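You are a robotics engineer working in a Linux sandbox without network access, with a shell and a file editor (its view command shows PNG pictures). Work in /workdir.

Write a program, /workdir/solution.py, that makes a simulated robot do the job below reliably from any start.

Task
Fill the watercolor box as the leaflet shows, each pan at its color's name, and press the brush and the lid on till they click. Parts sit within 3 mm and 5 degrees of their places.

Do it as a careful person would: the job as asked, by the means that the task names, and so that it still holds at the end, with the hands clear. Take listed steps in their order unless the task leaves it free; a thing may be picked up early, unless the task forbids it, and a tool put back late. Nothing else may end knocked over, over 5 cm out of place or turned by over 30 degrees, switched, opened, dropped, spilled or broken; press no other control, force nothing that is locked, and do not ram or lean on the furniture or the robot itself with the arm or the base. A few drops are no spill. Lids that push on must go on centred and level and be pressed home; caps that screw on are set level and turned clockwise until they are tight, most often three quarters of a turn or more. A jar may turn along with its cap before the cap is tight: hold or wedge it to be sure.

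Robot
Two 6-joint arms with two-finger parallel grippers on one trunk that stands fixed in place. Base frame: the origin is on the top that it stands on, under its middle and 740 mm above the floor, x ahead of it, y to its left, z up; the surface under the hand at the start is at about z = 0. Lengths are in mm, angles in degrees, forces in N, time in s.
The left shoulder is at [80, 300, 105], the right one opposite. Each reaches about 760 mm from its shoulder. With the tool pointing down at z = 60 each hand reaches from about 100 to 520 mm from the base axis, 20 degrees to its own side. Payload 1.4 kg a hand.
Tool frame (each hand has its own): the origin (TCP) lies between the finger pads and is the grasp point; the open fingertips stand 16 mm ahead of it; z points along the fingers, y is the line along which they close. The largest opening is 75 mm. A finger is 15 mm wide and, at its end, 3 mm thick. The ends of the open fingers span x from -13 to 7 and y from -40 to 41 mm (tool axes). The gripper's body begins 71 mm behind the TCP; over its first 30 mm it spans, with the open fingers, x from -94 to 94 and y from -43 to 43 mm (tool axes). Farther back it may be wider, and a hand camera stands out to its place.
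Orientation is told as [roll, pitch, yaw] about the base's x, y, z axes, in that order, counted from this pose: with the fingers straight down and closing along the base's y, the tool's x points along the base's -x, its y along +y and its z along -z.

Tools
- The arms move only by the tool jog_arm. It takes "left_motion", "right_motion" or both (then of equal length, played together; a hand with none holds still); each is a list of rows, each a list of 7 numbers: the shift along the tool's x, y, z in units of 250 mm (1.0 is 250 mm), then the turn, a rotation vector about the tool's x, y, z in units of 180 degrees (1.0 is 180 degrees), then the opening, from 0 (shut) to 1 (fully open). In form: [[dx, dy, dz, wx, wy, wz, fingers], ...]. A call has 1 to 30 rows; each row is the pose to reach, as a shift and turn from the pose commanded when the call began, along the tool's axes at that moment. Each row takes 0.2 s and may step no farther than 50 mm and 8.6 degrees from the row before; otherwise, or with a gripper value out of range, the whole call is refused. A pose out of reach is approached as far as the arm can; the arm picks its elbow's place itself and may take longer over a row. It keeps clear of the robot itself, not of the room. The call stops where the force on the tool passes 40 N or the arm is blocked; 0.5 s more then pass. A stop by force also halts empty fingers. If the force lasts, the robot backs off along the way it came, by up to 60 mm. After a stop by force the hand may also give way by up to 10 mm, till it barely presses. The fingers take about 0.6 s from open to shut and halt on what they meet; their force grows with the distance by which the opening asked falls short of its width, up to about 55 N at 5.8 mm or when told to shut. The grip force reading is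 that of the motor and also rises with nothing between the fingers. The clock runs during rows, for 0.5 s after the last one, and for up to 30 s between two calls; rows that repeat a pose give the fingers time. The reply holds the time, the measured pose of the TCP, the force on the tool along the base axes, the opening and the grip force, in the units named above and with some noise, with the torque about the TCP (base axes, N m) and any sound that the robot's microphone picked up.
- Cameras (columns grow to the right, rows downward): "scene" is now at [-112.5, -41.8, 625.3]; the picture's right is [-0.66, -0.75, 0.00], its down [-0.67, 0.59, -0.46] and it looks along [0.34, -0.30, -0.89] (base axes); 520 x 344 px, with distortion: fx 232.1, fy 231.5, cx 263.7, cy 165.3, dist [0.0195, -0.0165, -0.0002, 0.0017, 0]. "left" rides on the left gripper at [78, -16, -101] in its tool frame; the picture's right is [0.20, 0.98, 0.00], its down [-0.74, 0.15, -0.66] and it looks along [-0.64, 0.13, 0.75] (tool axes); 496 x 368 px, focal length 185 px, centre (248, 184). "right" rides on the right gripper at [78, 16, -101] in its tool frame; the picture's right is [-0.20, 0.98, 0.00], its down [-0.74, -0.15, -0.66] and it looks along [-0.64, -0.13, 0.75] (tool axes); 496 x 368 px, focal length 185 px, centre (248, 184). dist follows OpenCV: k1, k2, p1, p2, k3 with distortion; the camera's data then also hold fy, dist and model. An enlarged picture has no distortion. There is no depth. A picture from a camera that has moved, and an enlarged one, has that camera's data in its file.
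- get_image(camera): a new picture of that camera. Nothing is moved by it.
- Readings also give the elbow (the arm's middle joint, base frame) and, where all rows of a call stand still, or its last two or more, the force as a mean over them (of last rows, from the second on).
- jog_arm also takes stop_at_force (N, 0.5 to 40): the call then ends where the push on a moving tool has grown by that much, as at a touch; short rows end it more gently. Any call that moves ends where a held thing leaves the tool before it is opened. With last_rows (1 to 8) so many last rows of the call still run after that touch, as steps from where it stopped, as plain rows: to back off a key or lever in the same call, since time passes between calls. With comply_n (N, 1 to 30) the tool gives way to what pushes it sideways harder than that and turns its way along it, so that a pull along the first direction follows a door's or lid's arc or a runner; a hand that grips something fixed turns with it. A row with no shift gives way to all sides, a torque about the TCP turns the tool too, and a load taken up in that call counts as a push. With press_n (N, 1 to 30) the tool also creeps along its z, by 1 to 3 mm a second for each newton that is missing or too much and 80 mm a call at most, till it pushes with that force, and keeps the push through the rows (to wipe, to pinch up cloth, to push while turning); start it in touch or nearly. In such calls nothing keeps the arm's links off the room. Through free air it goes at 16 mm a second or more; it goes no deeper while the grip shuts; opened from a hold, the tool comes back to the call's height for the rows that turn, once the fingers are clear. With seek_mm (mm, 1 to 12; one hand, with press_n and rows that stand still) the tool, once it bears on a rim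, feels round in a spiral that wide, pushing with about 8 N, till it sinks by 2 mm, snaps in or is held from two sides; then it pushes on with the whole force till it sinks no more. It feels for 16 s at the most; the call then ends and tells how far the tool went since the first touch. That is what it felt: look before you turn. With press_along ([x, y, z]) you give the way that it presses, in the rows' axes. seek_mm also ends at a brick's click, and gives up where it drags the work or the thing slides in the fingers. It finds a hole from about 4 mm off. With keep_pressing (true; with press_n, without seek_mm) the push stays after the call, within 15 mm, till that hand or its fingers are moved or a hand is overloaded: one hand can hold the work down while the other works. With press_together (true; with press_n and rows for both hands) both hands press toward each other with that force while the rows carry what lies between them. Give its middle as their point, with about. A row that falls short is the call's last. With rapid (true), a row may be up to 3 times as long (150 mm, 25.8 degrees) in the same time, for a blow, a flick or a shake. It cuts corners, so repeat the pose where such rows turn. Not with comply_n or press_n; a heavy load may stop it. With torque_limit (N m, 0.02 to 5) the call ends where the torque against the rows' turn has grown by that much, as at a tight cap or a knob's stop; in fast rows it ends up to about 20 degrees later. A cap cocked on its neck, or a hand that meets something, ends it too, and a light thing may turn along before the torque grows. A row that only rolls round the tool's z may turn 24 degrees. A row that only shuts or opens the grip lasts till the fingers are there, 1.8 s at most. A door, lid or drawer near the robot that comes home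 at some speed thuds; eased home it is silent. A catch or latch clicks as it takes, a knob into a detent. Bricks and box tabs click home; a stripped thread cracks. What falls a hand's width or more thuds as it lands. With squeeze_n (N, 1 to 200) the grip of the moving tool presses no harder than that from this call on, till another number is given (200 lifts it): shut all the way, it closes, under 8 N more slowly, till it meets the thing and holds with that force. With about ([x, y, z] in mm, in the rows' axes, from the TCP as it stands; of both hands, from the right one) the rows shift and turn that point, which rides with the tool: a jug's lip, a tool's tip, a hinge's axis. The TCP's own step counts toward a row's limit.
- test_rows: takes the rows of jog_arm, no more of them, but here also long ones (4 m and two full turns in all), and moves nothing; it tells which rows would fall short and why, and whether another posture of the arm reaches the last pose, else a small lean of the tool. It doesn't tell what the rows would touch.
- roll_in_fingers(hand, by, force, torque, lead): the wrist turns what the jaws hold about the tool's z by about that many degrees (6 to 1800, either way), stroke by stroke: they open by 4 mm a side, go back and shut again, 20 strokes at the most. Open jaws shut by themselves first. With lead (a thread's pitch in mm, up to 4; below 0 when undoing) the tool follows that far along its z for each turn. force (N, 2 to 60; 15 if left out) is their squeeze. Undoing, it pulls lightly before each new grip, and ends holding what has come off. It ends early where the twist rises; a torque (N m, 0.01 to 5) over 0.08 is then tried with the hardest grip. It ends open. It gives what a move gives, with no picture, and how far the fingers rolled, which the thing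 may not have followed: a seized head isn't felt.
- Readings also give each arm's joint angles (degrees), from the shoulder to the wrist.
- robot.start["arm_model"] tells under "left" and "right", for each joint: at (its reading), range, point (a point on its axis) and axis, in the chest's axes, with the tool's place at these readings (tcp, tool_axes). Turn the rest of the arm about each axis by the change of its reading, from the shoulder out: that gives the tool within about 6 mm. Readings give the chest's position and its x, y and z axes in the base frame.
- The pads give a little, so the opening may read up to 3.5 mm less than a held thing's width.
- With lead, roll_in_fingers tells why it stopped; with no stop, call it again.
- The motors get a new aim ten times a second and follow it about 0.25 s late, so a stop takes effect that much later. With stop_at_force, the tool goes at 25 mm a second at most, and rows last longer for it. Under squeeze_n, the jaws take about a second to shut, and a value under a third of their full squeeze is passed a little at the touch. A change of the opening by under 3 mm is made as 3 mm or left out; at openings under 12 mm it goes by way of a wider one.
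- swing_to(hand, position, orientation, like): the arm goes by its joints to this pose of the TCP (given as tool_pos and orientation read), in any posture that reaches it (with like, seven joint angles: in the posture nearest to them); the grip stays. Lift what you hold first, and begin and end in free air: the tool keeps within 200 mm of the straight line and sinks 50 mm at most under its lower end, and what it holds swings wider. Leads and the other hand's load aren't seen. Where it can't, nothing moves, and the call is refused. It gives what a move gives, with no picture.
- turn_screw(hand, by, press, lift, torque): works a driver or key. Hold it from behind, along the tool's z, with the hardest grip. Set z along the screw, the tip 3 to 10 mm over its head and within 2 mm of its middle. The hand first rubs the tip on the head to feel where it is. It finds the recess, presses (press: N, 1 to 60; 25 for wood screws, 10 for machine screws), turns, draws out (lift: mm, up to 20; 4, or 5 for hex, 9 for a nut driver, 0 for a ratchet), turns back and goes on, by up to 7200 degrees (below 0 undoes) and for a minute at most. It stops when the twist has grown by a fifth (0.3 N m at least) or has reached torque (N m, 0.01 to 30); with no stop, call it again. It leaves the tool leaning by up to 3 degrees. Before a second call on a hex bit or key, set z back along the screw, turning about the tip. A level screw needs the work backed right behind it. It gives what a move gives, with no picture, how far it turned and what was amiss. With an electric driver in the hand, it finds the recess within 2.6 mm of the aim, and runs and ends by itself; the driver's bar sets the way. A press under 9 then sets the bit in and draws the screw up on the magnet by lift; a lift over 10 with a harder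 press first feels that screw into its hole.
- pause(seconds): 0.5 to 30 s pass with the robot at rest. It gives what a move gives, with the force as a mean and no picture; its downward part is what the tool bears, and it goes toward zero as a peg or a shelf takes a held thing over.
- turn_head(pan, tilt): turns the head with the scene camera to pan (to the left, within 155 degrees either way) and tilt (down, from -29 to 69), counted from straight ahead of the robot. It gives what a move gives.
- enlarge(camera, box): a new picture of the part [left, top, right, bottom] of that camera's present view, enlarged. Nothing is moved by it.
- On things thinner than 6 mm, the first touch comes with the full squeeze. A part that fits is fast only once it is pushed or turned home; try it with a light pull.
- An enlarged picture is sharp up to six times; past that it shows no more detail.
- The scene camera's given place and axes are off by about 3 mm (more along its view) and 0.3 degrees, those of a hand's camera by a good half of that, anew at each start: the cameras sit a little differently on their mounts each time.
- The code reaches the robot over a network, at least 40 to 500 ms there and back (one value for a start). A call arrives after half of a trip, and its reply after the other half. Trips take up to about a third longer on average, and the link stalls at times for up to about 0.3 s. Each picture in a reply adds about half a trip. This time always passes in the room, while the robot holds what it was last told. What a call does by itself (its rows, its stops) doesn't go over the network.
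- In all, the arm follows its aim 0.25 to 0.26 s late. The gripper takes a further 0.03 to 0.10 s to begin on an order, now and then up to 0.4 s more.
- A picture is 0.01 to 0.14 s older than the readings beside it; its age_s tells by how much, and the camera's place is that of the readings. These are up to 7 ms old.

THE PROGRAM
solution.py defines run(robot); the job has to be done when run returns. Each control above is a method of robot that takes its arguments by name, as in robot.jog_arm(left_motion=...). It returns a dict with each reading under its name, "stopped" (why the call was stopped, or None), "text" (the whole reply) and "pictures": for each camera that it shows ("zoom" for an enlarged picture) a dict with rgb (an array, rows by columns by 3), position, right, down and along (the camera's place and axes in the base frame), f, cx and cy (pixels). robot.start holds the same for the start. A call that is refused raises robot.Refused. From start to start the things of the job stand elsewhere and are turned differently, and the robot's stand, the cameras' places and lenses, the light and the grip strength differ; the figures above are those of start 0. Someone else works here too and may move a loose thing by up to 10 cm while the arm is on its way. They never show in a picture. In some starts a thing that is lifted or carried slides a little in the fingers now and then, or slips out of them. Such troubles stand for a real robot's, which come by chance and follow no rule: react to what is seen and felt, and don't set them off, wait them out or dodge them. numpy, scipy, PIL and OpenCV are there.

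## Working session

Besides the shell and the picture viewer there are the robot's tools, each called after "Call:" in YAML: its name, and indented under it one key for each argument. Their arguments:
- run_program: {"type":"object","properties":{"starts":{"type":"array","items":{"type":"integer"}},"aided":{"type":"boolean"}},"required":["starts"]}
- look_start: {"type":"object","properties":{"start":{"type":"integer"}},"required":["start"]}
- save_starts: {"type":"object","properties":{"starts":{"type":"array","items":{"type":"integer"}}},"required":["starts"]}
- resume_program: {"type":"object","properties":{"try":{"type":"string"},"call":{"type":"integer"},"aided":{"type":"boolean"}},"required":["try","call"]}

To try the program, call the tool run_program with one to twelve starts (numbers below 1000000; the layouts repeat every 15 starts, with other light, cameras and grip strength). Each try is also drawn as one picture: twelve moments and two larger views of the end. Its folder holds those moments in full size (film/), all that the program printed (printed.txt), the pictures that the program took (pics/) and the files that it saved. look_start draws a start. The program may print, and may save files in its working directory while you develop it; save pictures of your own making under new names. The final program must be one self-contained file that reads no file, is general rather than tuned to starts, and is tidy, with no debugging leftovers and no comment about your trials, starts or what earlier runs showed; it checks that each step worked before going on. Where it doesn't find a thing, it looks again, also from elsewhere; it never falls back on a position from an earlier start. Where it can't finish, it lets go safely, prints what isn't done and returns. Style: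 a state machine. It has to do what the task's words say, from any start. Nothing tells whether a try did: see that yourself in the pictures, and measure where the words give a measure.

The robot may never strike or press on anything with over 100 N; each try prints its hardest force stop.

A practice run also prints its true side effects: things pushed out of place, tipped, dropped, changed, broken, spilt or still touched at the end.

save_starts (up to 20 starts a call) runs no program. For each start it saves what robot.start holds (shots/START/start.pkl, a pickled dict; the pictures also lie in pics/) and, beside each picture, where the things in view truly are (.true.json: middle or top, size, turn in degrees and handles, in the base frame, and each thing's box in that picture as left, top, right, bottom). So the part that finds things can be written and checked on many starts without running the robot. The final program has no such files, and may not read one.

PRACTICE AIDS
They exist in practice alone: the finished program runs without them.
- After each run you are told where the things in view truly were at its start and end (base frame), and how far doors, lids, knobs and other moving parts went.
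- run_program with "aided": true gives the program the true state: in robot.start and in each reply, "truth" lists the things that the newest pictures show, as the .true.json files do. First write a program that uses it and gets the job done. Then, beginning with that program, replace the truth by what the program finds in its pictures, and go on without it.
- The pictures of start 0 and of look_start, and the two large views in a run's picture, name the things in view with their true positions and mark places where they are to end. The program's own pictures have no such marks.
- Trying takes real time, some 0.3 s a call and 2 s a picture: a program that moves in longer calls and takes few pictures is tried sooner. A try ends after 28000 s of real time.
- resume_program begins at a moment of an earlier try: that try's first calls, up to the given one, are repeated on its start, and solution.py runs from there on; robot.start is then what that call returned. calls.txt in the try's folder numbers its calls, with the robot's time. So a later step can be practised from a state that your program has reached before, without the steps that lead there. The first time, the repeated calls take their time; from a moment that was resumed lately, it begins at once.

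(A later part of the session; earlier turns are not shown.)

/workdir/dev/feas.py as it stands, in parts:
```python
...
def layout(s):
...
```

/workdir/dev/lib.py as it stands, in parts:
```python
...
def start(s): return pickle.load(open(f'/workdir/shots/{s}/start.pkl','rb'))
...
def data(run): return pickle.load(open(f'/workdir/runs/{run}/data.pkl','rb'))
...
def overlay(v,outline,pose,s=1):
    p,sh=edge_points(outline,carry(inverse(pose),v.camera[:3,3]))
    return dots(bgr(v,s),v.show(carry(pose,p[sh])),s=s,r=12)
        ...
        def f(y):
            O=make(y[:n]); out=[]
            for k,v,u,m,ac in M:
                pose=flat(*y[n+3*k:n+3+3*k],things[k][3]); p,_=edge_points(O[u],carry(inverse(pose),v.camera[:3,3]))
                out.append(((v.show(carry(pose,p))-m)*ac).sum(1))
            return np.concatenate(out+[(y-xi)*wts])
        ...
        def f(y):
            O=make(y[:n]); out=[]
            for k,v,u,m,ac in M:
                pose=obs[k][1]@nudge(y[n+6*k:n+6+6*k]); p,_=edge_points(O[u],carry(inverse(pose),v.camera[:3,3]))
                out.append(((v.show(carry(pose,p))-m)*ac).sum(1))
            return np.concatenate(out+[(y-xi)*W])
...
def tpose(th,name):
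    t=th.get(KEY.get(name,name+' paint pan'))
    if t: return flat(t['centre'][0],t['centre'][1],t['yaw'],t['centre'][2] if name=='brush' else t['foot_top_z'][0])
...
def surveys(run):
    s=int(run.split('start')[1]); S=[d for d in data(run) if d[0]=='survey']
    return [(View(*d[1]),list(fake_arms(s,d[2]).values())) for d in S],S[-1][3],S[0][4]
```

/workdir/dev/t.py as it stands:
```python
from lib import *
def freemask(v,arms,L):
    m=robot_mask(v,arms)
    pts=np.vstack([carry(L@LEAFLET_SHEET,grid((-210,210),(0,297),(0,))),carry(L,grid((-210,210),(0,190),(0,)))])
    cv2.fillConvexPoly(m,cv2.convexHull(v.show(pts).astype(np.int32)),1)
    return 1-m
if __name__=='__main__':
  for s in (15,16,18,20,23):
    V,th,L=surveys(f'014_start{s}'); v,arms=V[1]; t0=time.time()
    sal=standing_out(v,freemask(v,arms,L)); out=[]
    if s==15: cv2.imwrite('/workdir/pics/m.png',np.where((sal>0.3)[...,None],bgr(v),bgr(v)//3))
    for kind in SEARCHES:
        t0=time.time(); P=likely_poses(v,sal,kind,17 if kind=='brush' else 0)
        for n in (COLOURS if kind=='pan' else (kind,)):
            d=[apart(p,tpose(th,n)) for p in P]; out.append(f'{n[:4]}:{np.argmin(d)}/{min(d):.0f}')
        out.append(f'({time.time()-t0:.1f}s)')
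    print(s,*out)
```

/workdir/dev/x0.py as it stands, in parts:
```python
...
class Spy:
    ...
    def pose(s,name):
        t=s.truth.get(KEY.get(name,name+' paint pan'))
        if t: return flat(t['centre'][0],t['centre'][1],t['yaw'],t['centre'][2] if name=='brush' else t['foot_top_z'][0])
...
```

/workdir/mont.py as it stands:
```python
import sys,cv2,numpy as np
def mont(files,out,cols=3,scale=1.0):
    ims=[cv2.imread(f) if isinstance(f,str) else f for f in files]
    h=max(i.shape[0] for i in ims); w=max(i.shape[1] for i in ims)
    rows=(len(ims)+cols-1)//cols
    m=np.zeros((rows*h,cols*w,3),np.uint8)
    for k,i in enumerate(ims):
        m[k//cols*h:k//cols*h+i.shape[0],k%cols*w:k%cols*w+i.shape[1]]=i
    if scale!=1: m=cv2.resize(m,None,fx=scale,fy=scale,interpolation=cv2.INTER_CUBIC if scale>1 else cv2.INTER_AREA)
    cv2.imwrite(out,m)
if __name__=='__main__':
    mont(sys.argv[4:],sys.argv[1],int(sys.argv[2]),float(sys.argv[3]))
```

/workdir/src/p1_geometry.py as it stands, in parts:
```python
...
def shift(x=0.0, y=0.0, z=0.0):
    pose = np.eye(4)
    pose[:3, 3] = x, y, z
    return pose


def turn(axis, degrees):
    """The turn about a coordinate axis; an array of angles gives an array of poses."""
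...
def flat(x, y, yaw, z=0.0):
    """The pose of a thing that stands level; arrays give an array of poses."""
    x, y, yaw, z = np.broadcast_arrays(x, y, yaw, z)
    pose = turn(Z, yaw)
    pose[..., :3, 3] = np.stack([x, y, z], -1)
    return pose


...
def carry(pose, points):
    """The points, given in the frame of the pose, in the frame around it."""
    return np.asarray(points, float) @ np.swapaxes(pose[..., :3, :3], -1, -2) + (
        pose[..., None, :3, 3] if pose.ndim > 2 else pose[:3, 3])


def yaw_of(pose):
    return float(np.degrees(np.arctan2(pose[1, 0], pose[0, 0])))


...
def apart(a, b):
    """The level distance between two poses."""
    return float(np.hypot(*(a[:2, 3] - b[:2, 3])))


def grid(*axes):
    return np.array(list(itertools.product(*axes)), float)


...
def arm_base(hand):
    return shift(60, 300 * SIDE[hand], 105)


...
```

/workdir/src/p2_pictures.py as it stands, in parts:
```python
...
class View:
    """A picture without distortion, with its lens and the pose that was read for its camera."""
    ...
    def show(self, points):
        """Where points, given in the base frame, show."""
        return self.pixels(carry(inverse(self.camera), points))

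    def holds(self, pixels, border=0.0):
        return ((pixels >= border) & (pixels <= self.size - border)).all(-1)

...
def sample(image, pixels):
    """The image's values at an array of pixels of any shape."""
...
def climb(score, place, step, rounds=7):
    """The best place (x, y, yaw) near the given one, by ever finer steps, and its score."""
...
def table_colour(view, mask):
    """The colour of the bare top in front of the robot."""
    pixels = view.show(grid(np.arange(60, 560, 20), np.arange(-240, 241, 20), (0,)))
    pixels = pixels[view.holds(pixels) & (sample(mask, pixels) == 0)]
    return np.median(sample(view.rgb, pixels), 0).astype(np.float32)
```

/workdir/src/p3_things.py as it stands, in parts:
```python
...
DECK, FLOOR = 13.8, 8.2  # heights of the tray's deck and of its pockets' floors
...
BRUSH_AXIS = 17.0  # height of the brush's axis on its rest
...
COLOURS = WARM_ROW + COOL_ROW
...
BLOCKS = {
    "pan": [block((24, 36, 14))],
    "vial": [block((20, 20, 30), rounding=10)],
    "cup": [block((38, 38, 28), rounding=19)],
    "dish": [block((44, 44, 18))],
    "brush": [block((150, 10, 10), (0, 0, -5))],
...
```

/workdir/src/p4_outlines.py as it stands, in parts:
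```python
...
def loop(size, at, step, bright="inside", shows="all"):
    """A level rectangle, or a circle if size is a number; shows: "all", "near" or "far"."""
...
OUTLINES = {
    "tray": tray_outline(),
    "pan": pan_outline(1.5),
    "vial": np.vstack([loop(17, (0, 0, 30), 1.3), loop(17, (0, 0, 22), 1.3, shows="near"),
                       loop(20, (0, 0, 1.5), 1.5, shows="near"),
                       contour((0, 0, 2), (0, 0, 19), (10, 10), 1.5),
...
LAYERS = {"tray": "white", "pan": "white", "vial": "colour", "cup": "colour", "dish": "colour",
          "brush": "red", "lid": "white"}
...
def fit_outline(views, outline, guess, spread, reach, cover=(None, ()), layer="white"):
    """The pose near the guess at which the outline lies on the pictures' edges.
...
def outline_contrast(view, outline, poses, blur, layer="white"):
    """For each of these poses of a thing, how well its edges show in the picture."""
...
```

View /workdir/pics/m.png

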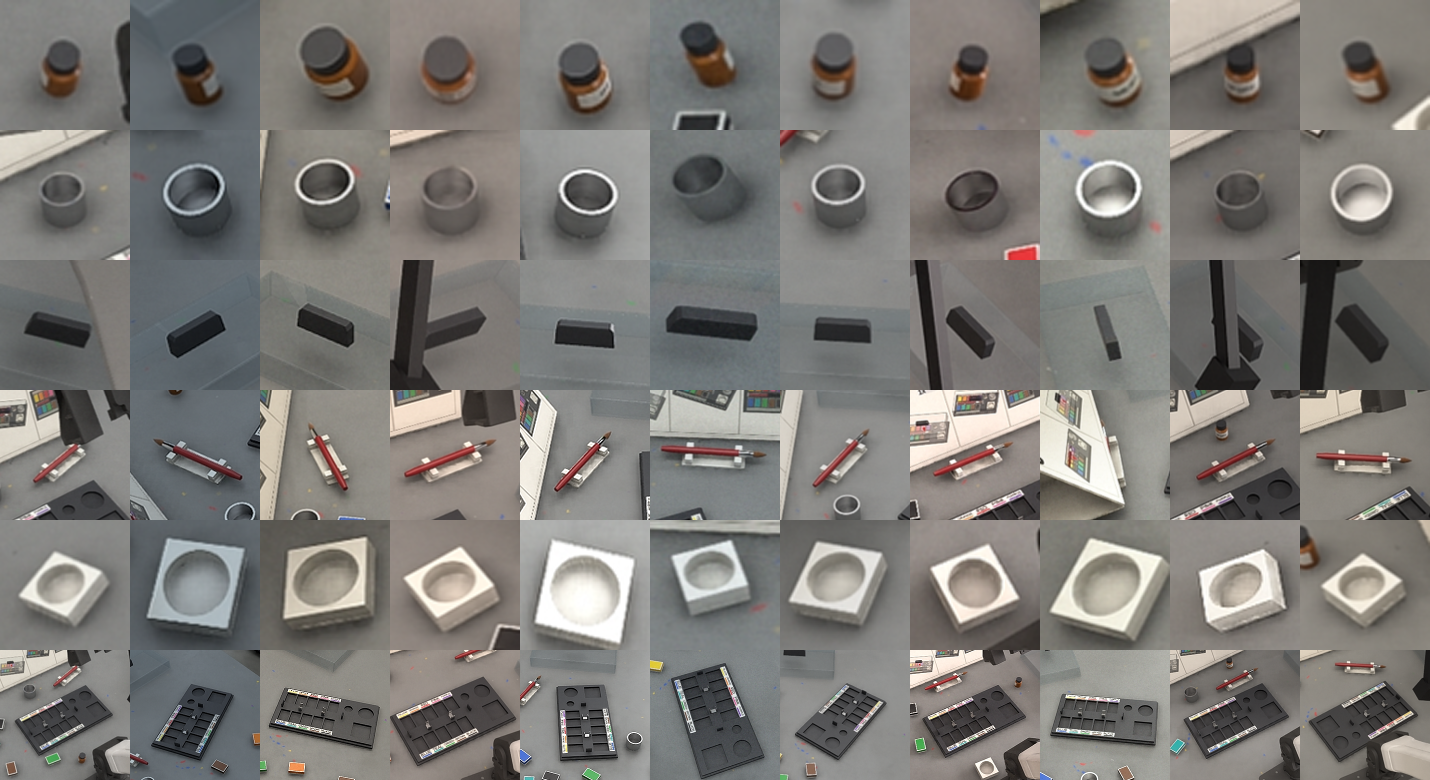

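View /workdir/pics/m2.png

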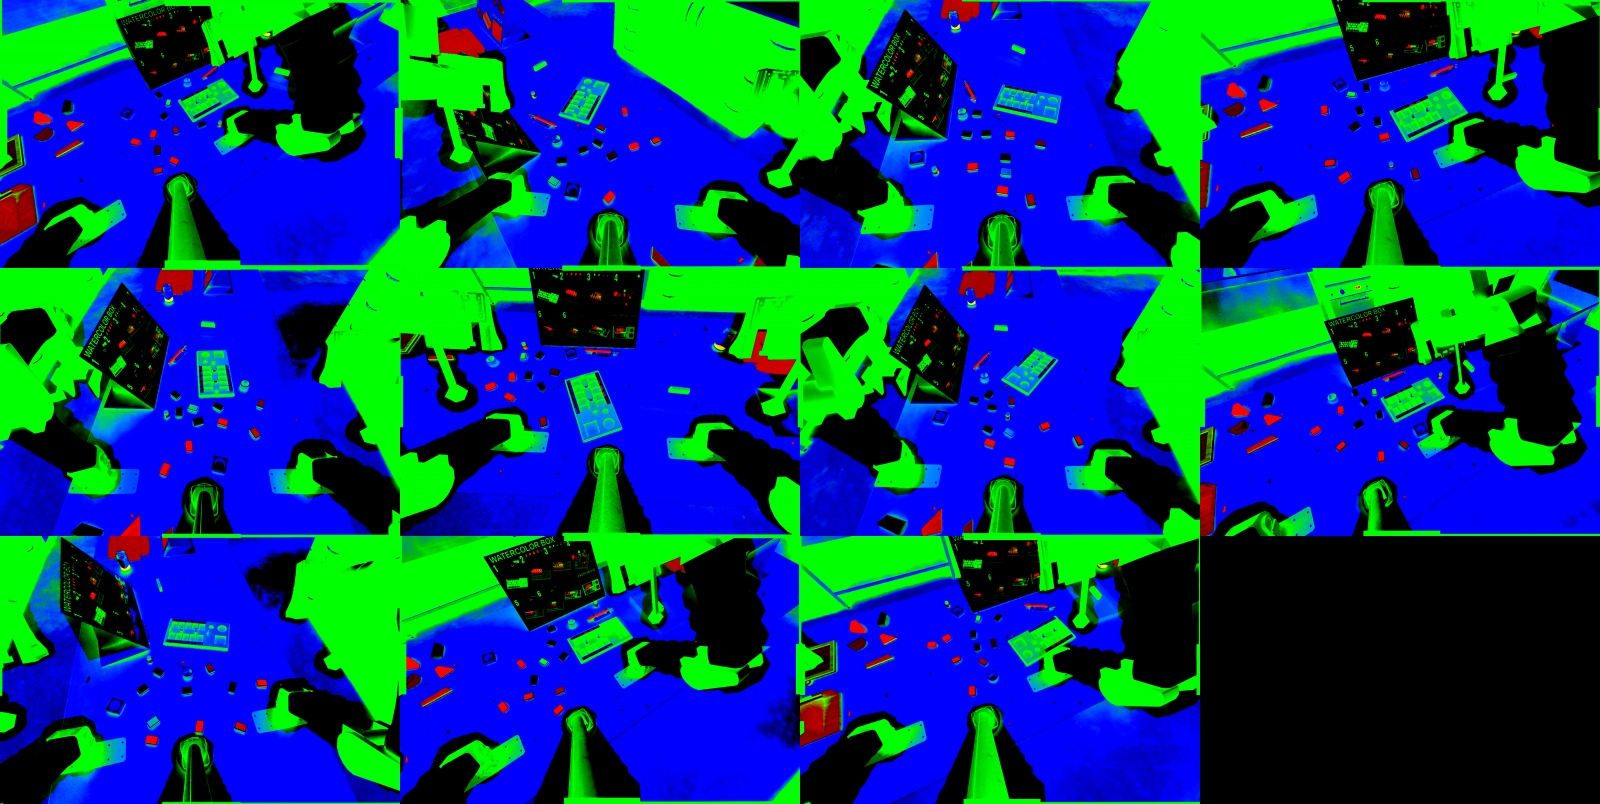

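```bash
cd /workdir; cat > src/p4b_finding.py <<'E'
# ---------------------------------------------------------------------------------------------
# Finding things on the table
# ---------------------------------------------------------------------------------------------

def features(view, table):
    """Maps from 0 to 1 of what a picture shows; table is the colour of the bare top."""
    white, shades = view.layer("white", 0.6), view.layer("colour", 0.6) / np.sqrt(table + 5)
    least, most = shades.min(2), shades.max(2)
    square = np.ones((5, 5), np.uint8)
    edges = cv2.morphologyEx(white, cv2.MORPH_GRADIENT, square[2:, 2:])
    maps = {
        "line": cv2.morphologyEx(white, cv2.MORPH_TOPHAT, square),
        "edge": edges / 0.8,
        "light": (least - 1.03) / 0.12,
        "dark": (0.93 - most) / 0.12,
        "red": (shades[..., 0] - shades[..., 1] - 0.04) / 0.12,
        "bare": np.min([(0.1 - most + least) / 0.04, (0.25 - abs(least - 0.97)) / 0.08,
                        (0.8 - edges) / 0.4], 0),
    }
    maps = {name: np.clip(image, 0, 1) for name, image in maps.items()}
    return maps | {"not " + name: 1 - image for name, image in maps.items()}


def ring(size, step):
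    return loop(size, (0, 0, 0), step)[:, :2]


def patch(size, at, step):
    return grid(*[np.arange(step - s, s, 2 * step) / 2 for s in size]) + at


@dataclass
class Pattern:
    """How a kind of thing looks from above."""
    step: float
    yaws: range
    count: int  # how many of the likeliest places to look into
    marks: list  # features, each with the height and the points at which it shows


PATTERNS = {
    "tray": Pattern(5, range(0, 360, 5), 3, [
        ("dark", DECK, patch((250, 90), (0, 0), 5)), ("dark", DECK, patch((80, 130), (85, 0), 5)),
        ("not dark", DECK, patch((140, 10), (-44, 58), 5)),
        ("not dark", DECK, patch((140, 10), (-44, -58), 5)), ("bare", 7, ring((295, 175), 5))]),
    "pan": Pattern(1.5, range(0, 180, 10), 16, [
        ("line", 14, side) for side in np.split(ring((22.5, 34.5), 1.15), [20, 50, 70])] + [
        ("not line", 14, patch((12, 24), (0, 0), 1.5))]),
    "vial": Pattern(2, range(1), 6, [
        ("dark", 29, ring(8, 2)), ("red", 12, ring(16, 2)), ("bare", 15, ring(56, 2))]),
    "cup": Pattern(1.5, range(1), 8, [
        ("edge", 28, arc) for arc in np.array_split(ring(35, 1.5), 4)] + [
        ("bare", 14, ring(76, 3))]),
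    "dish": Pattern(2, range(0, 90, 10), 4, [
        ("light", 18, side) for side in np.split(ring((40, 40), 2), 4)] + [
        ("bare", 9, ring((70, 70), 3))]),
    "brush": Pattern(2.5, range(0, 180, 4), 4, [
        ("red", BRUSH_AXIS, patch((50, 5), (x, 0), 2.5)) for x in (-27, 27)] + [
        ("not red", BRUSH_AXIS, patch((100, 5), (0, y), 2.5)) for y in (12, -12)]),
    "lid": Pattern(3, range(0, 180, 6), 5, [
        ("dark", 50, patch((30, 9), (x, 0), 3)) for x in (-17, 17)] + [
        ("bare", 50, side) for side in np.split(ring((104, 60), 4), [26, 41, 67])]),
}


def likely_poses(view, maps, free, kind, area):
    """The level poses in an area (two corners) at which the picture looks most like a kind."""
    pattern, plans = PATTERNS[kind], []
    xs, ys = (np.arange(low, high, pattern.step) for low, high in np.transpose(area))
    for name, z, _ in pattern.marks:
        pixels = view.show(np.stack(np.meshgrid(xs, ys, z, indexing="ij"), -1)[:, :, 0])
        unseen = np.float32(0.6 if name == "bare" or "not" in name else 0.1)
        plans.append(np.where(sample(free, pixels) * view.holds(pixels),
                              sample(maps[name], pixels), unseen))
    best, yaws = np.zeros((2, len(xs), len(ys)))
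    for yaw in pattern.yaws:
        scores = 1.0
        for plan, (_, _, points) in zip(plans, pattern.marks):
            cells = np.round(points @ turn(Z, yaw)[:2, :2].T / pattern.step).astype(int)
            half = abs(cells).max(0)
            kernel = np.zeros(2 * half + 1, np.float32)
            np.add.at(kernel, tuple((cells + half).T), 1 / len(cells))
            scores = scores * cv2.filter2D(plan, -1, kernel)
        yaws[scores > best] = yaw
        best = np.maximum(best, scores)
    poses, near = [], int(22 / pattern.step)
    while len(poses) < pattern.count and best.max() > 0.03:
        i, j = np.unravel_index(best.argmax(), best.shape)
        poses.append((flat(xs[i], ys[j], yaws[i, j], BRUSH_AXIS * (kind == "brush")),best.max()))
        best[max(i - near, 0):i + near, max(j - near, 0):j + near] = 0
    return poses


def settle(view, kind, pose, step, cover=(None, ())):
    """Fit a thing that stands level within a few steps (mm) of the pose."""
    outline, layer = OUTLINES[kind], LAYERS[kind]
    sketch, size = outline[::1 + len(outline) // 150], BLOCKS[kind][-1 if kind == "lid" else 0][1][0]
    blur = np.clip(0.4 * step * view.focal / np.linalg.norm((view.camera - pose)[:3, 3]), 1, 4).round()
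    place, _ = climb(
        lambda places: outline_contrast(view, sketch, flat(*places.T, pose[2, 3]), blur, layer),
        (*pose[:2, 3], yaw_of(pose)), (step, step, np.degrees(step / size)), 4)
    return fit_outline([view], outline, flat(*place, pose[2, 3]), (3, 3, 0.3, 0.3, 0.3, 3), 1.5, cover, layer)
E
cd dev; cat > t4.py <<'E'
from lib import *
from t import freemask
import sys
K=sys.argv[1:] or PATTERNS
for s in (15,16,17,18,19,20,22,23,25,27,28):
  V,th,L=surveys(f'014_start{s}')
  for v,arms in V:
    free=freemask(v,arms,L); maps=features(v,table_colour(v,1-free)); out=[]
    for kind in K:
        t0=time.time(); P=likely_poses(v,maps,free,kind,((-60,-900),(900,900)))
        if kind=='brush': P=[(p@turn(Z,a)@shift(17),c) for p,c in P for a in (0,180)]
        F=[settle(view=v,kind=kind,pose=p,step={'tray':8,'brush':5,'lid':5}.get(kind,2.5)) for p,c in P]
        T=[tpose(th,n) for n in (COLOURS if kind=='pan' else (kind,))]; T=[t for t in T if t is not None]
        ok=[min([apart(f.pose,t) for t in T]+[99])<20 for f in F]
        good=[(c*f.share,c,f.share) for (p,c),o,f in zip(P,ok,F) if o]; bad=[(c*f.share,c,f.share) for (p,c),o,f in zip(P,ok,F) if not o]
        g=(min if kind=='pan' else max)(good) if good else (0,0,0); b=max(bad+[(0,0,0)])
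        out.append(f'{kind[:3]}{len(good)}:{g[1]*100:2.0f},{g[2]*100:2.0f}|{b[1]*100:2.0f},{b[2]*100:2.0f} ')
    print(s,*out)
E
time python3 t4.py
```

```text
15 tra0: 0, 0|33,34  pan10:64,61| 9,43  via1:41,71|25,44  cup1:89,64|95,45  dis1:81,97| 5, 3  bru2:86,66|86,63  lid1:100,81|56,52 
15 tra2:95,68|48,46  pan10:61,62|14,33  via1:39,73|21,37  cup1:89,69|94,45  dis1:81,97| 0, 0  bru3:99,66|99,61  lid0: 0, 0|53,46 
16 tra1:86,77|47,59  pan10:40,91| 5,56  via1:32,61|14,51  cup1:100,96|82,47  dis1:75,97| 0, 0  bru4:100,59|100,43  lid0: 0, 0|58,31 
16 tra1:85,76|48,59  pan10:40,91|14,35  via1:59,94|14,45  cup1:100,95|84,45  dis1:72,97| 0, 0  bru4:100,64|100,44  lid1:100,82|58,31 
17 tra2:89,73|50,48  pan10:22,92|26,41  via1:47,91|15,48  cup1:90,98|88,52  dis1:83,98| 0, 0  bru3:100,87|100,54  lid1:98,98|68,42 
17 tra2:81,74|48,32  pan10:21,92|29,49  via1:47,89|13,47  cup1:89,98|88,51  dis1:78,97| 0, 0  bru3:100,89|100,65  lid1:97,99|79,48 
18 tra1:62,77|45,56  pan10:55,75| 6,32  via1:38,78|30,40  cup1:94,81|97,40  dis2:85,91|15,25  bru4:100,66|100,60  lid1:90,93|54,26 
18 tra1:87,81|47,56  pan10:53,75| 6,41  via1:41,79|16,43  cup1:93,81|97,39  dis1:80,90| 0, 0  bru4:100,81|100,61  lid0: 0, 0|46,41 
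19 tra2:87,79|43,55  pan10:36,99|17,41  via1:42,93|18,39  cup1:95,96|97,43  dis1:89,100|66,14  bru5:100,78|100,64  lid1:82,79|61,20 
19 tra2:93,79|45,56  pan10:34,99|17,49  via1:41,92|18,37  cup1:95,96|86,47  dis1:87,100|90, 7  bru5:100,78|100,63  lid1:84,79|49,42 
20 tra2:73,80|54,29  pan9:61,76|19,33  via1:72,94|26,38  cup1:87,71|97,47  dis1:67,100|80,21  bru3:100,91|100,60  lid1:100,100|88,21 
20 tra2:89,80|58,53  pan9:59,76|11,39  via1:71,94|18,45  cup1:84,58|95,50  dis1:68,100|66,28  bru3:100,92|100,59  lid1:100,100|53,50 
22 tra1:91,71|67,36  pan10:47,70|13,31  via1:29,81|11,51  cup1:91,43|85,48  dis1:84,98| 0, 0  bru3:100,64|100,57  lid1:89,81|74,16 
22 tra1:93,71|68,36  pan10:46,70|12,29  via1:31,82|15,31  cup1:92,44|86,47  dis1:83,98| 0, 0  bru4:100,69|100,54  lid1:89,81|64,34 
23 tra0: 0, 0|35,52  pan10:52,80| 8,42  via0: 0, 0|43,30  cup1:97,67|99,41  dis0: 0, 0|92, 3  bru3:98,77|98,72  lid2:100,82|51,25 
23 tra2:91,78|49,53  pan10:59,70| 8,41  via1:61,85|25,37  cup1:95,70|95,51  dis1:78,98| 4, 5  bru3:99,78|99,72  lid1:51,81|68,21 
25 tra2:71,69|42,48  pan10:38,86|21,47  via1:33,85| 8,52  cup1:99,89|85,44  dis1:77,97|44,21  bru0: 0, 0|13,39  lid1:73,96|77,78 
25 tra2:64,70|42,30  pan10:38,89|21,48  via1:35,84| 9,28  cup1:98,89|95,42  dis0: 0, 0|83,14  bru0: 0, 0|15,35  lid1:73,95|78,81 
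27 tra1:55,80|49,54  pan10:46,87|10,29  via1:31,61|19,32  cup1:94,81|91,54  dis1:90,97|65,29  bru3:98,82|98,68  lid1:100,100|75,16 
27 tra1:87,83|52,53  pan10:45,88|10,29  via1:32,69|35,28  cup1:95,78|90,54  dis1:91,99| 0, 0  bru4:98,76|98,69  lid0: 0, 0|81,31 
28 tra0: 0, 0|37,13  pan10:78,58| 7,27  via1:51,85|33,46  cup1:100,89|97,45  dis1:81,99|81, 4  bru2:45,58|45,56  lid1:100,82|56,38 
28 tra3:57,75| 0, 0  pan10:76,58| 8,26  via1:47,85|24,39  cup1:100,89|96,44  dis1:78,99| 0, 0  bru3:97,84|97,62  lid0: 0, 0|66,32 
real	4m28.842s
user	4m28.355s
sys	0m3.213s
```

```bash
cd /workdir/dev; cat > t5.py <<'E'
from lib import *
from t import freemask
ims=[]
for s,kind in ((25,'lid'),(20,'lid'),(17,'lid'),(22,'cup'),(20,'cup'),(15,'brush')):
    V,th,L=surveys(f'014_start{s}'); v,arms=V[1]
    free=freemask(v,arms,L); maps=features(v,table_colour(v,1-free)); P=likely_poses(v,maps,free,kind,((-60,-900),(900,900)))
    if kind=='brush': P=[(p@turn(Z,a)@shift(17),c) for p,c in P for a in (0,180)]
    F=[(settle(view=v,kind=kind,pose=p,step={'tray':8,'brush':5,'lid':5}.get(kind,2.5)),c) for p,c in P]; F.sort(key=lambda f:-f[0].share*f[1]); col=[]
    for f,c in F[:4]:
        u=v.show(carry(f.pose,(0,0,50*(kind=='lid')))); im=overlay(v,OUTLINES[kind],f.pose,3); k=90 if kind=='cup' else 180
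        im=cv2.resize(cv2.getRectSubPix(im,(2*k,2*k),tuple(float(x*3) for x in u)),(240,240)); cv2.putText(im,'%d %.2f %.2f %d'%(s,c,f.share,apart(f.pose,tpose(th,kind))),(3,15),0,.5,(0,255,255)); col.append(im)
    ims.append(np.vstack(col+[col[0]*0]*(4-len(col))))
cv2.imwrite('/workdir/pics/m.png',np.hstack(ims))
E
python3 t5.py
```

```text
(no output)
```

View /workdir/pics/m.png

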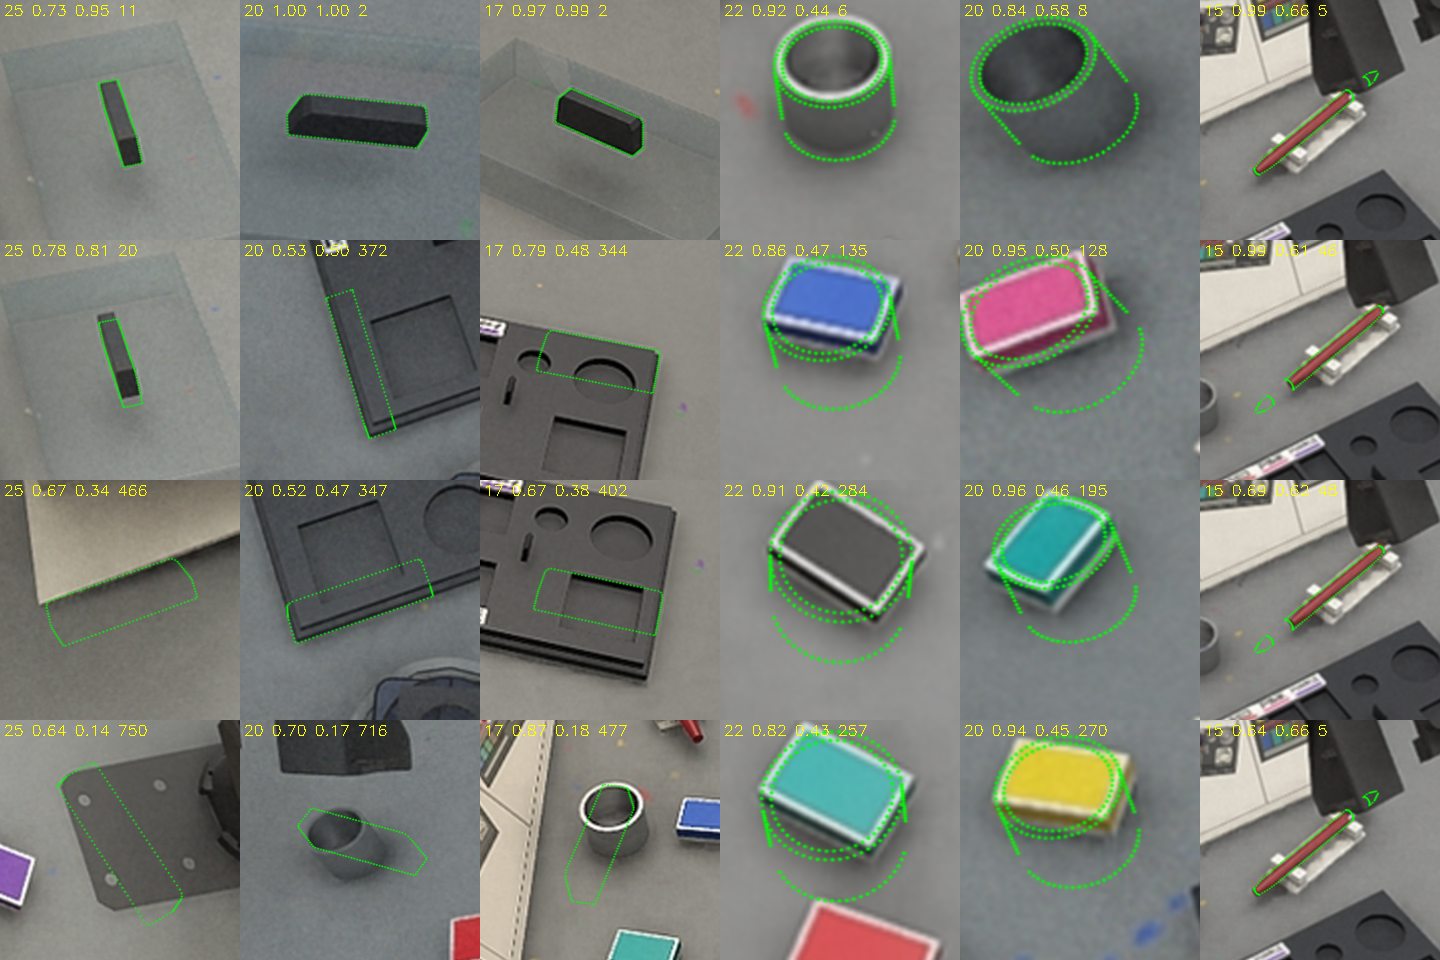

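```bash
cd /workdir/dev; cat > t6.py <<'E'
from lib import *
from t import freemask
import os
S=[]
def paint(v,pose): return np.median(sample(v.rgb,v.show(carry(pose,grid(np.linspace(-7,7,5),np.linspace(-12,12,7),(14,))))),0)
def around(v,pose):
    P=carry(pose,np.c_[np.vstack([ring(70,4),ring(90,4)]),np.zeros(len(ring(70,4))+len(ring(90,4)))]); u=v.show(P); u=u[v.holds(u)]
    return np.median(sample(v.rgb,u),0)
for s in (15,16,17,18,19,20,22,23,25,27,28):
    V,th,L=surveys(f'014_start{s}'); v,arms=V[1]; free=freemask(v,arms,L); tc=table_colour(v,1-free)
    for n in COLOURS:
        t=tpose(th,n)
        if t is None or not sample(free,v.show(t[:3,3])[None])[0]: continue
        f=settle(v,'pan',t,5)
        if f.share>.5: S.append((n,'s',s,paint(v,f.pose),around(v,f.pose),tc))
for run in sorted(os.listdir('../runs')):
    if run[:3] in('007','008','009','010','011'):
        try: D=data(run)
        except Exception: continue
        for d in D:
            if d[0] in COLOURS and len(d)>=8:
                v=View(*d[1][-1]); 
                if run[:3]=='007': continue
                S.append((d[0],'h',run,paint(v,d[7]),around(v,d[7]),None))
pickle.dump(S,open('colours.pkl','wb'))
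for n in COLOURS:
    for src in 'sh':
        A=np.array([np.sqrt(p/a) for m,c,_,p,a,t in S if m==n and c==src])
        if len(A): B=A-A.mean(1,keepdims=True); print(n,src,len(A),A.mean(0),'chroma',B.mean(0),B.std(0),'light',A.mean(1).min().round(2),A.mean(1).max().round(2))
E
python3 t6.py
```

```text
yellow s 10 [1.31 1.24 0.73] chroma [ 0.22  0.15 -0.37] [0.03 0.02 0.05] light 1.07 1.12
yellow h 5 [1.32 1.21 0.61] chroma [ 0.28  0.17 -0.44] [0.01 0.02 0.03] light 0.99 1.11
orange s 9 [1.31 1.01 0.72] chroma [ 0.3  -0.   -0.29] [0.04 0.01 0.04] light 0.98 1.05
orange h 6 [1.25 0.95 0.62] chroma [ 0.31  0.01 -0.32] [0.14 0.   0.14] light 0.88 0.98
red s 8 [1.26 0.7  0.72] chroma [ 0.37 -0.2  -0.17] [0.05 0.03 0.02] light 0.85 0.96
red h 3 [1.22 0.65 0.68] chroma [ 0.37 -0.2  -0.17] [0.03 0.02 0.01] light 0.81 0.91
pink s 10 [1.31 0.88 1.07] chroma [ 0.22 -0.21 -0.01] [0.03 0.03 0.  ] light 1.06 1.11
pink h 3 [1.28 0.82 1.03] chroma [ 0.24 -0.23 -0.01] [0.02 0.02 0.  ] light 1.04 1.05
purple s 9 [0.97 0.77 1.12] chroma [ 0.01 -0.18  0.17] [0.   0.02 0.01] light 0.93 0.98
purple h 2 [0.9  0.67 1.08] chroma [ 0.02 -0.22  0.2 ] [0.   0.01 0.01] light 0.86 0.9
blue s 6 [0.69 0.88 1.23] chroma [-0.24 -0.05  0.29] [0.03 0.   0.03] light 0.9 0.97
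blue h 1 [0.65 0.85 1.21] chroma [-0.25 -0.05  0.31] [0. 0. 0.] light 0.9 0.9
teal s 9 [0.66 1.13 1.13] chroma [-0.31  0.16  0.16] [0.04 0.02 0.02] light 0.95 1.01
teal h 2 [0.66 1.1  1.1 ] chroma [-0.29  0.14  0.15] [0.05 0.03 0.02] light 0.9 1.0
green s 11 [0.75 1.12 0.81] chroma [-0.14  0.22 -0.08] [0.02 0.03 0.01] light 0.85 0.93
green h 2 [0.71 1.07 0.78] chroma [-0.14  0.22 -0.08] [0.02 0.02 0.  ] light 0.81 0.9
brown s 10 [0.96 0.82 0.74] chroma [ 0.12 -0.02 -0.1 ] [0.01 0.   0.01] light 0.81 0.88
brown h 2 [0.9  0.75 0.65] chroma [ 0.13 -0.02 -0.11] [0.01 0.   0.01] light 0.76 0.77
black s 10 [0.69 0.68 0.68] chroma [ 0.01 -0.01 -0.  ] [0. 0. 0.] light 0.62 0.81
black h 2 [0.72 0.72 0.73] chroma [-0.   -0.    0.01] [0. 0. 0.] light 0.63 0.82
```

```bash
cd /workdir/dev; cat > t6.py <<'E'
from feas import *
S=start(0); print([k for k in S if k not in('pictures','arm_model','text')])
for s in range(15):
    parts,tray,L,arms=layout(s); by={p.name:p for p in parts}; f=lambda p:'(%d,%d,%d)'%(p[0,3],p[1,3],yaw_of(p)); r=lambda p:'%d/%d'%(apart(p,arm_base('left')),apart(p,arm_base('right')))
    print(s,'tray',f(tray),r(tray),'lid',f(by['lid'].pose),r(by['lid'].pose),'brush',f(by['brush'].pose),r(by['brush'].pose),'leaf',f(L))
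E
python3 t6.py; time python3 feas.py
```

```text
['stopped', 't', 'left_tool_pos', 'left_orientation', 'left_ft_force', 'left_torque', 'left_width', 'left_grip_force', 'left_joint angles', 'left_elbow', 'right_tool_pos', 'right_orientation', 'right_ft_force', 'right_torque', 'right_width', 'right_grip_force', 'right_joint angles', 'right_elbow', 'chest position', 'chest axes', 'head pan, tilt']
0 tray (293,-309,-90) 652/233 lid (208,-689,37) 1000/416 brush (430,-419,-75) 808/388 leaf (491,-309,-91)
1 tray (533,147,-14) 497/650 lid (697,395,143) 644/942 brush (385,310,68) 325/691 leaf (388,436,46)
2 tray (485,-132,-109) 606/457 lid (796,-121,50) 847/757 brush (566,114,23) 539/653 leaf (543,181,-1)
3 tray (239,-251,-84) 579/185 lid (253,-592,90) 912/350 brush (404,-401,-84) 780/358 leaf (484,-244,-92)
4 tray (503,-43,3) 560/512 lid (785,-20,83) 792/777 brush (605,118,-29) 574/686 leaf (534,188,-3)
5 tray (211,64,-158) 280/394 lid (255,-251,86) 584/201 brush (449,35,-92) 470/513 leaf (488,104,-90)
6 tray (508,-145,74) 631/474 lid (785,-134,-142) 844/743 brush (534,63,1) 529/597 leaf (565,196,-2)
7 tray (523,-121,143) 625/496 lid (776,21,86) 768/784 brush (576,102,-29) 552/654 leaf (550,188,0)
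8 tray (284,-302,-91) 642/224 lid (286,-628,-6) 955/398 brush (444,-300,-91) 712/384 leaf (488,-290,-91)
9 tray (210,-241,-88) 561/161 lid (309,-590,179) 924/382 brush (398,-221,-87) 621/347 leaf (442,-256,-90)
10 tray (457,-87,-108) 554/450 lid (752,42,7) 738/771 brush (495,129,5) 467/610 leaf (617,141,9)
11 tray (256,-292,-86) 623/196 lid (161,-663,-24) 968/376 brush (399,-409,-62) 785/356 leaf (486,-328,-90)
12 tray (274,-252,-93) 592/219 lid (261,-568,177) 890/335 brush (388,-330,-90) 710/329 leaf (506,-210,-89)
13 tray (223,-343,99) 663/168 lid (331,-677,178) 1013/464 brush (384,-419,-118) 788/345 leaf (488,-325,-90)
14 tray (276,-325,-97) 661/217 lid (301,-596,-169) 927/381 brush (406,-336,-81) 724/347 leaf (502,-303,-90)
0 [44. 23.] 10 0.1s [44. 23.] 9 0.1s ora:r1 pin:r2 yel:r1 red:r1 pur:r1 tea:r1 bro:r1 blu:r1 gre:r1 bla:r1 via:r3 dis:r3 cup:r0 bru:r1 lid:r1 4s
1 [28. 23.] 9 0.0s [44. 23.] 9 0.0s ora:l5 pin:l5 yel:l1 red:l2 pur:X{'l': [2.0, 3.0], 'r': [0.0, inf]} tea:l1 bro:l4 blu:l1 gre:l2 bla:X{'l': [1.0, 3.0], 'r': [2.0, inf]} via:l4 dis:l7 cup:l6 bru:l2 lid:X{'l': [inf, 2.0], 'r': [inf, inf]} 3s
2 [ 1. 23.] 19 0.5s [44. 23.] 9 0.0s ora:r5 pin:r4 yel:r7 red:r4 pur:r2 tea:r4 bro:r2 blu:r5 gre:r2 bla:r2 via:r3 dis:r9 cup:r4 bru:l6 lid:X{'l': [inf, inf], 'r': [inf, 2.0]} 3s
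3 [44. 23.] 10 0.1s [44. 23.] 9 0.1s ora:r1 pin:r1 yel:r2 red:r4 pur:r1 tea:r1 bro:r1 blu:r2 gre:r1 bla:r1 via:r1 dis:r4 cup:r0 bru:r1 lid:r1 4s
4 [-14.  23.] 19 0.6s [44. 23.] 10 0.0s ora:r2 pin:r4 yel:r2 red:r4 pur:r5 tea:r2 bro:r2 blu:l4 gre:r2 bla:r4 via:r5 dis:r7 cup:r8 bru:r4 lid:X{'l': [inf, 8.0], 'r': [inf, 3.0]} 3s
5 [44. 23.] 15 0.1s [44. 23.] 9 0.0s ora:l1 pin:l1 yel:l2 red:l1 pur:X{'l': [3.0, 1.0], 'r': [inf, 2.0]} tea:l2 bro:X{'l': [6.0, 1.0], 'r': [inf, 2.0]} blu:l2 gre:l1 bla:l1 via:l1 dis:l1 cup:l0 bru:l1 lid:r1 4s
6 [-11.  23.] 14 0.2s [44. 23.] 9 0.0s ora:r1 pin:r4 yel:r1 red:r2 pur:r2 tea:r2 bro:r3 blu:r5 gre:r3 bla:r4 via:r1 dis:r6 cup:r2 bru:r4 lid:X{'l': [inf, inf], 'r': [inf, 3.0]} 3s
7 [-1. 23.] 19 0.5s [44. 23.] 9 0.0s ora:r4 pin:r2 yel:r5 red:r4 pur:r11 tea:r6 bro:r4 blu:X{'l': [0.0, inf], 'r': [2.0, inf]} gre:r7 bla:r3 via:r1 dis:l3 cup:l2 bru:r3 lid:X{'l': [inf, inf], 'r': [inf, 3.0]} 3s
8 [44. 23.] 9 0.0s [44. 23.] 9 0.0s ora:r1 pin:r3 yel:r1 red:r2 pur:r1 tea:r1 bro:r1 blu:r2 gre:r1 bla:r1 via:r1 dis:X{'l': [inf, inf], 'r': [inf, 1.0]} cup:r2 bru:r1 lid:r1 4s
9 [44. 23.] 9 0.0s [44. 23.] 9 0.0s ora:r1 pin:r2 yel:r2 red:r3 pur:r1 tea:r1 bro:r2 blu:l2 gre:r1 bla:r4 via:r1 dis:r3 cup:r0 bru:r1 lid:r1 5s
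10 [44. 23.] 10 0.1s [44. 23.] 9 0.1s ora:X{'l': [inf, 4.0], 'r': [0.0, 4.0]} pin:r4 yel:X{'l': [1.0, inf], 'r': [0.0, 5.0]} red:r4 pur:r2 tea:l3 bro:r2 blu:r4 gre:r2 bla:r2 via:r3 dis:r4 cup:r0 bru:X{'l': [inf, 2.0], 'r': [inf, 2.0]} lid:X{'l': [inf, inf], 'r': [inf, 2.0]} 4s
11 [44. 23.] 9 0.1s [44. 23.] 9 0.1s ora:r3 pin:r1 yel:r1 red:l8 pur:r1 tea:r1 bro:r2 blu:r1 gre:r1 bla:r4 via:r1 dis:r2 cup:r0 bru:r1 lid:r1 4s
12 [44. 23.] 10 0.1s [44. 23.] 9 0.1s ora:r1 pin:r7 yel:r2 red:r3 pur:r1 tea:r1 bro:r1 blu:r2 gre:r1 bla:r1 via:r1 dis:X{'l': [0.0, inf], 'r': [inf, 1.0]} cup:r0 bru:r1 lid:r0 5s
13 [44. 23.] 10 0.1s [44. 23.] 9 0.1s ora:r1 pin:r3 yel:r2 red:r8 pur:r2 tea:r1 bro:r1 blu:r2 gre:r1 bla:r1 via:X{'l': [6.0, inf], 'r': [4.0, 1.0]} dis:r3 cup:r0 bru:r1 lid:r3 4s
14 [44. 23.] 9 0.1s [44. 23.] 9 0.1s ora:r1 pin:r2 yel:r1 red:r2 pur:r1 tea:r1 bro:r1 blu:r1 gre:r1 bla:r1 via:r1 dis:r2 cup:r0 bru:r1 lid:r1 4s
real	1m1.695s
user	1m0.824s
sys	0m0.920s
```

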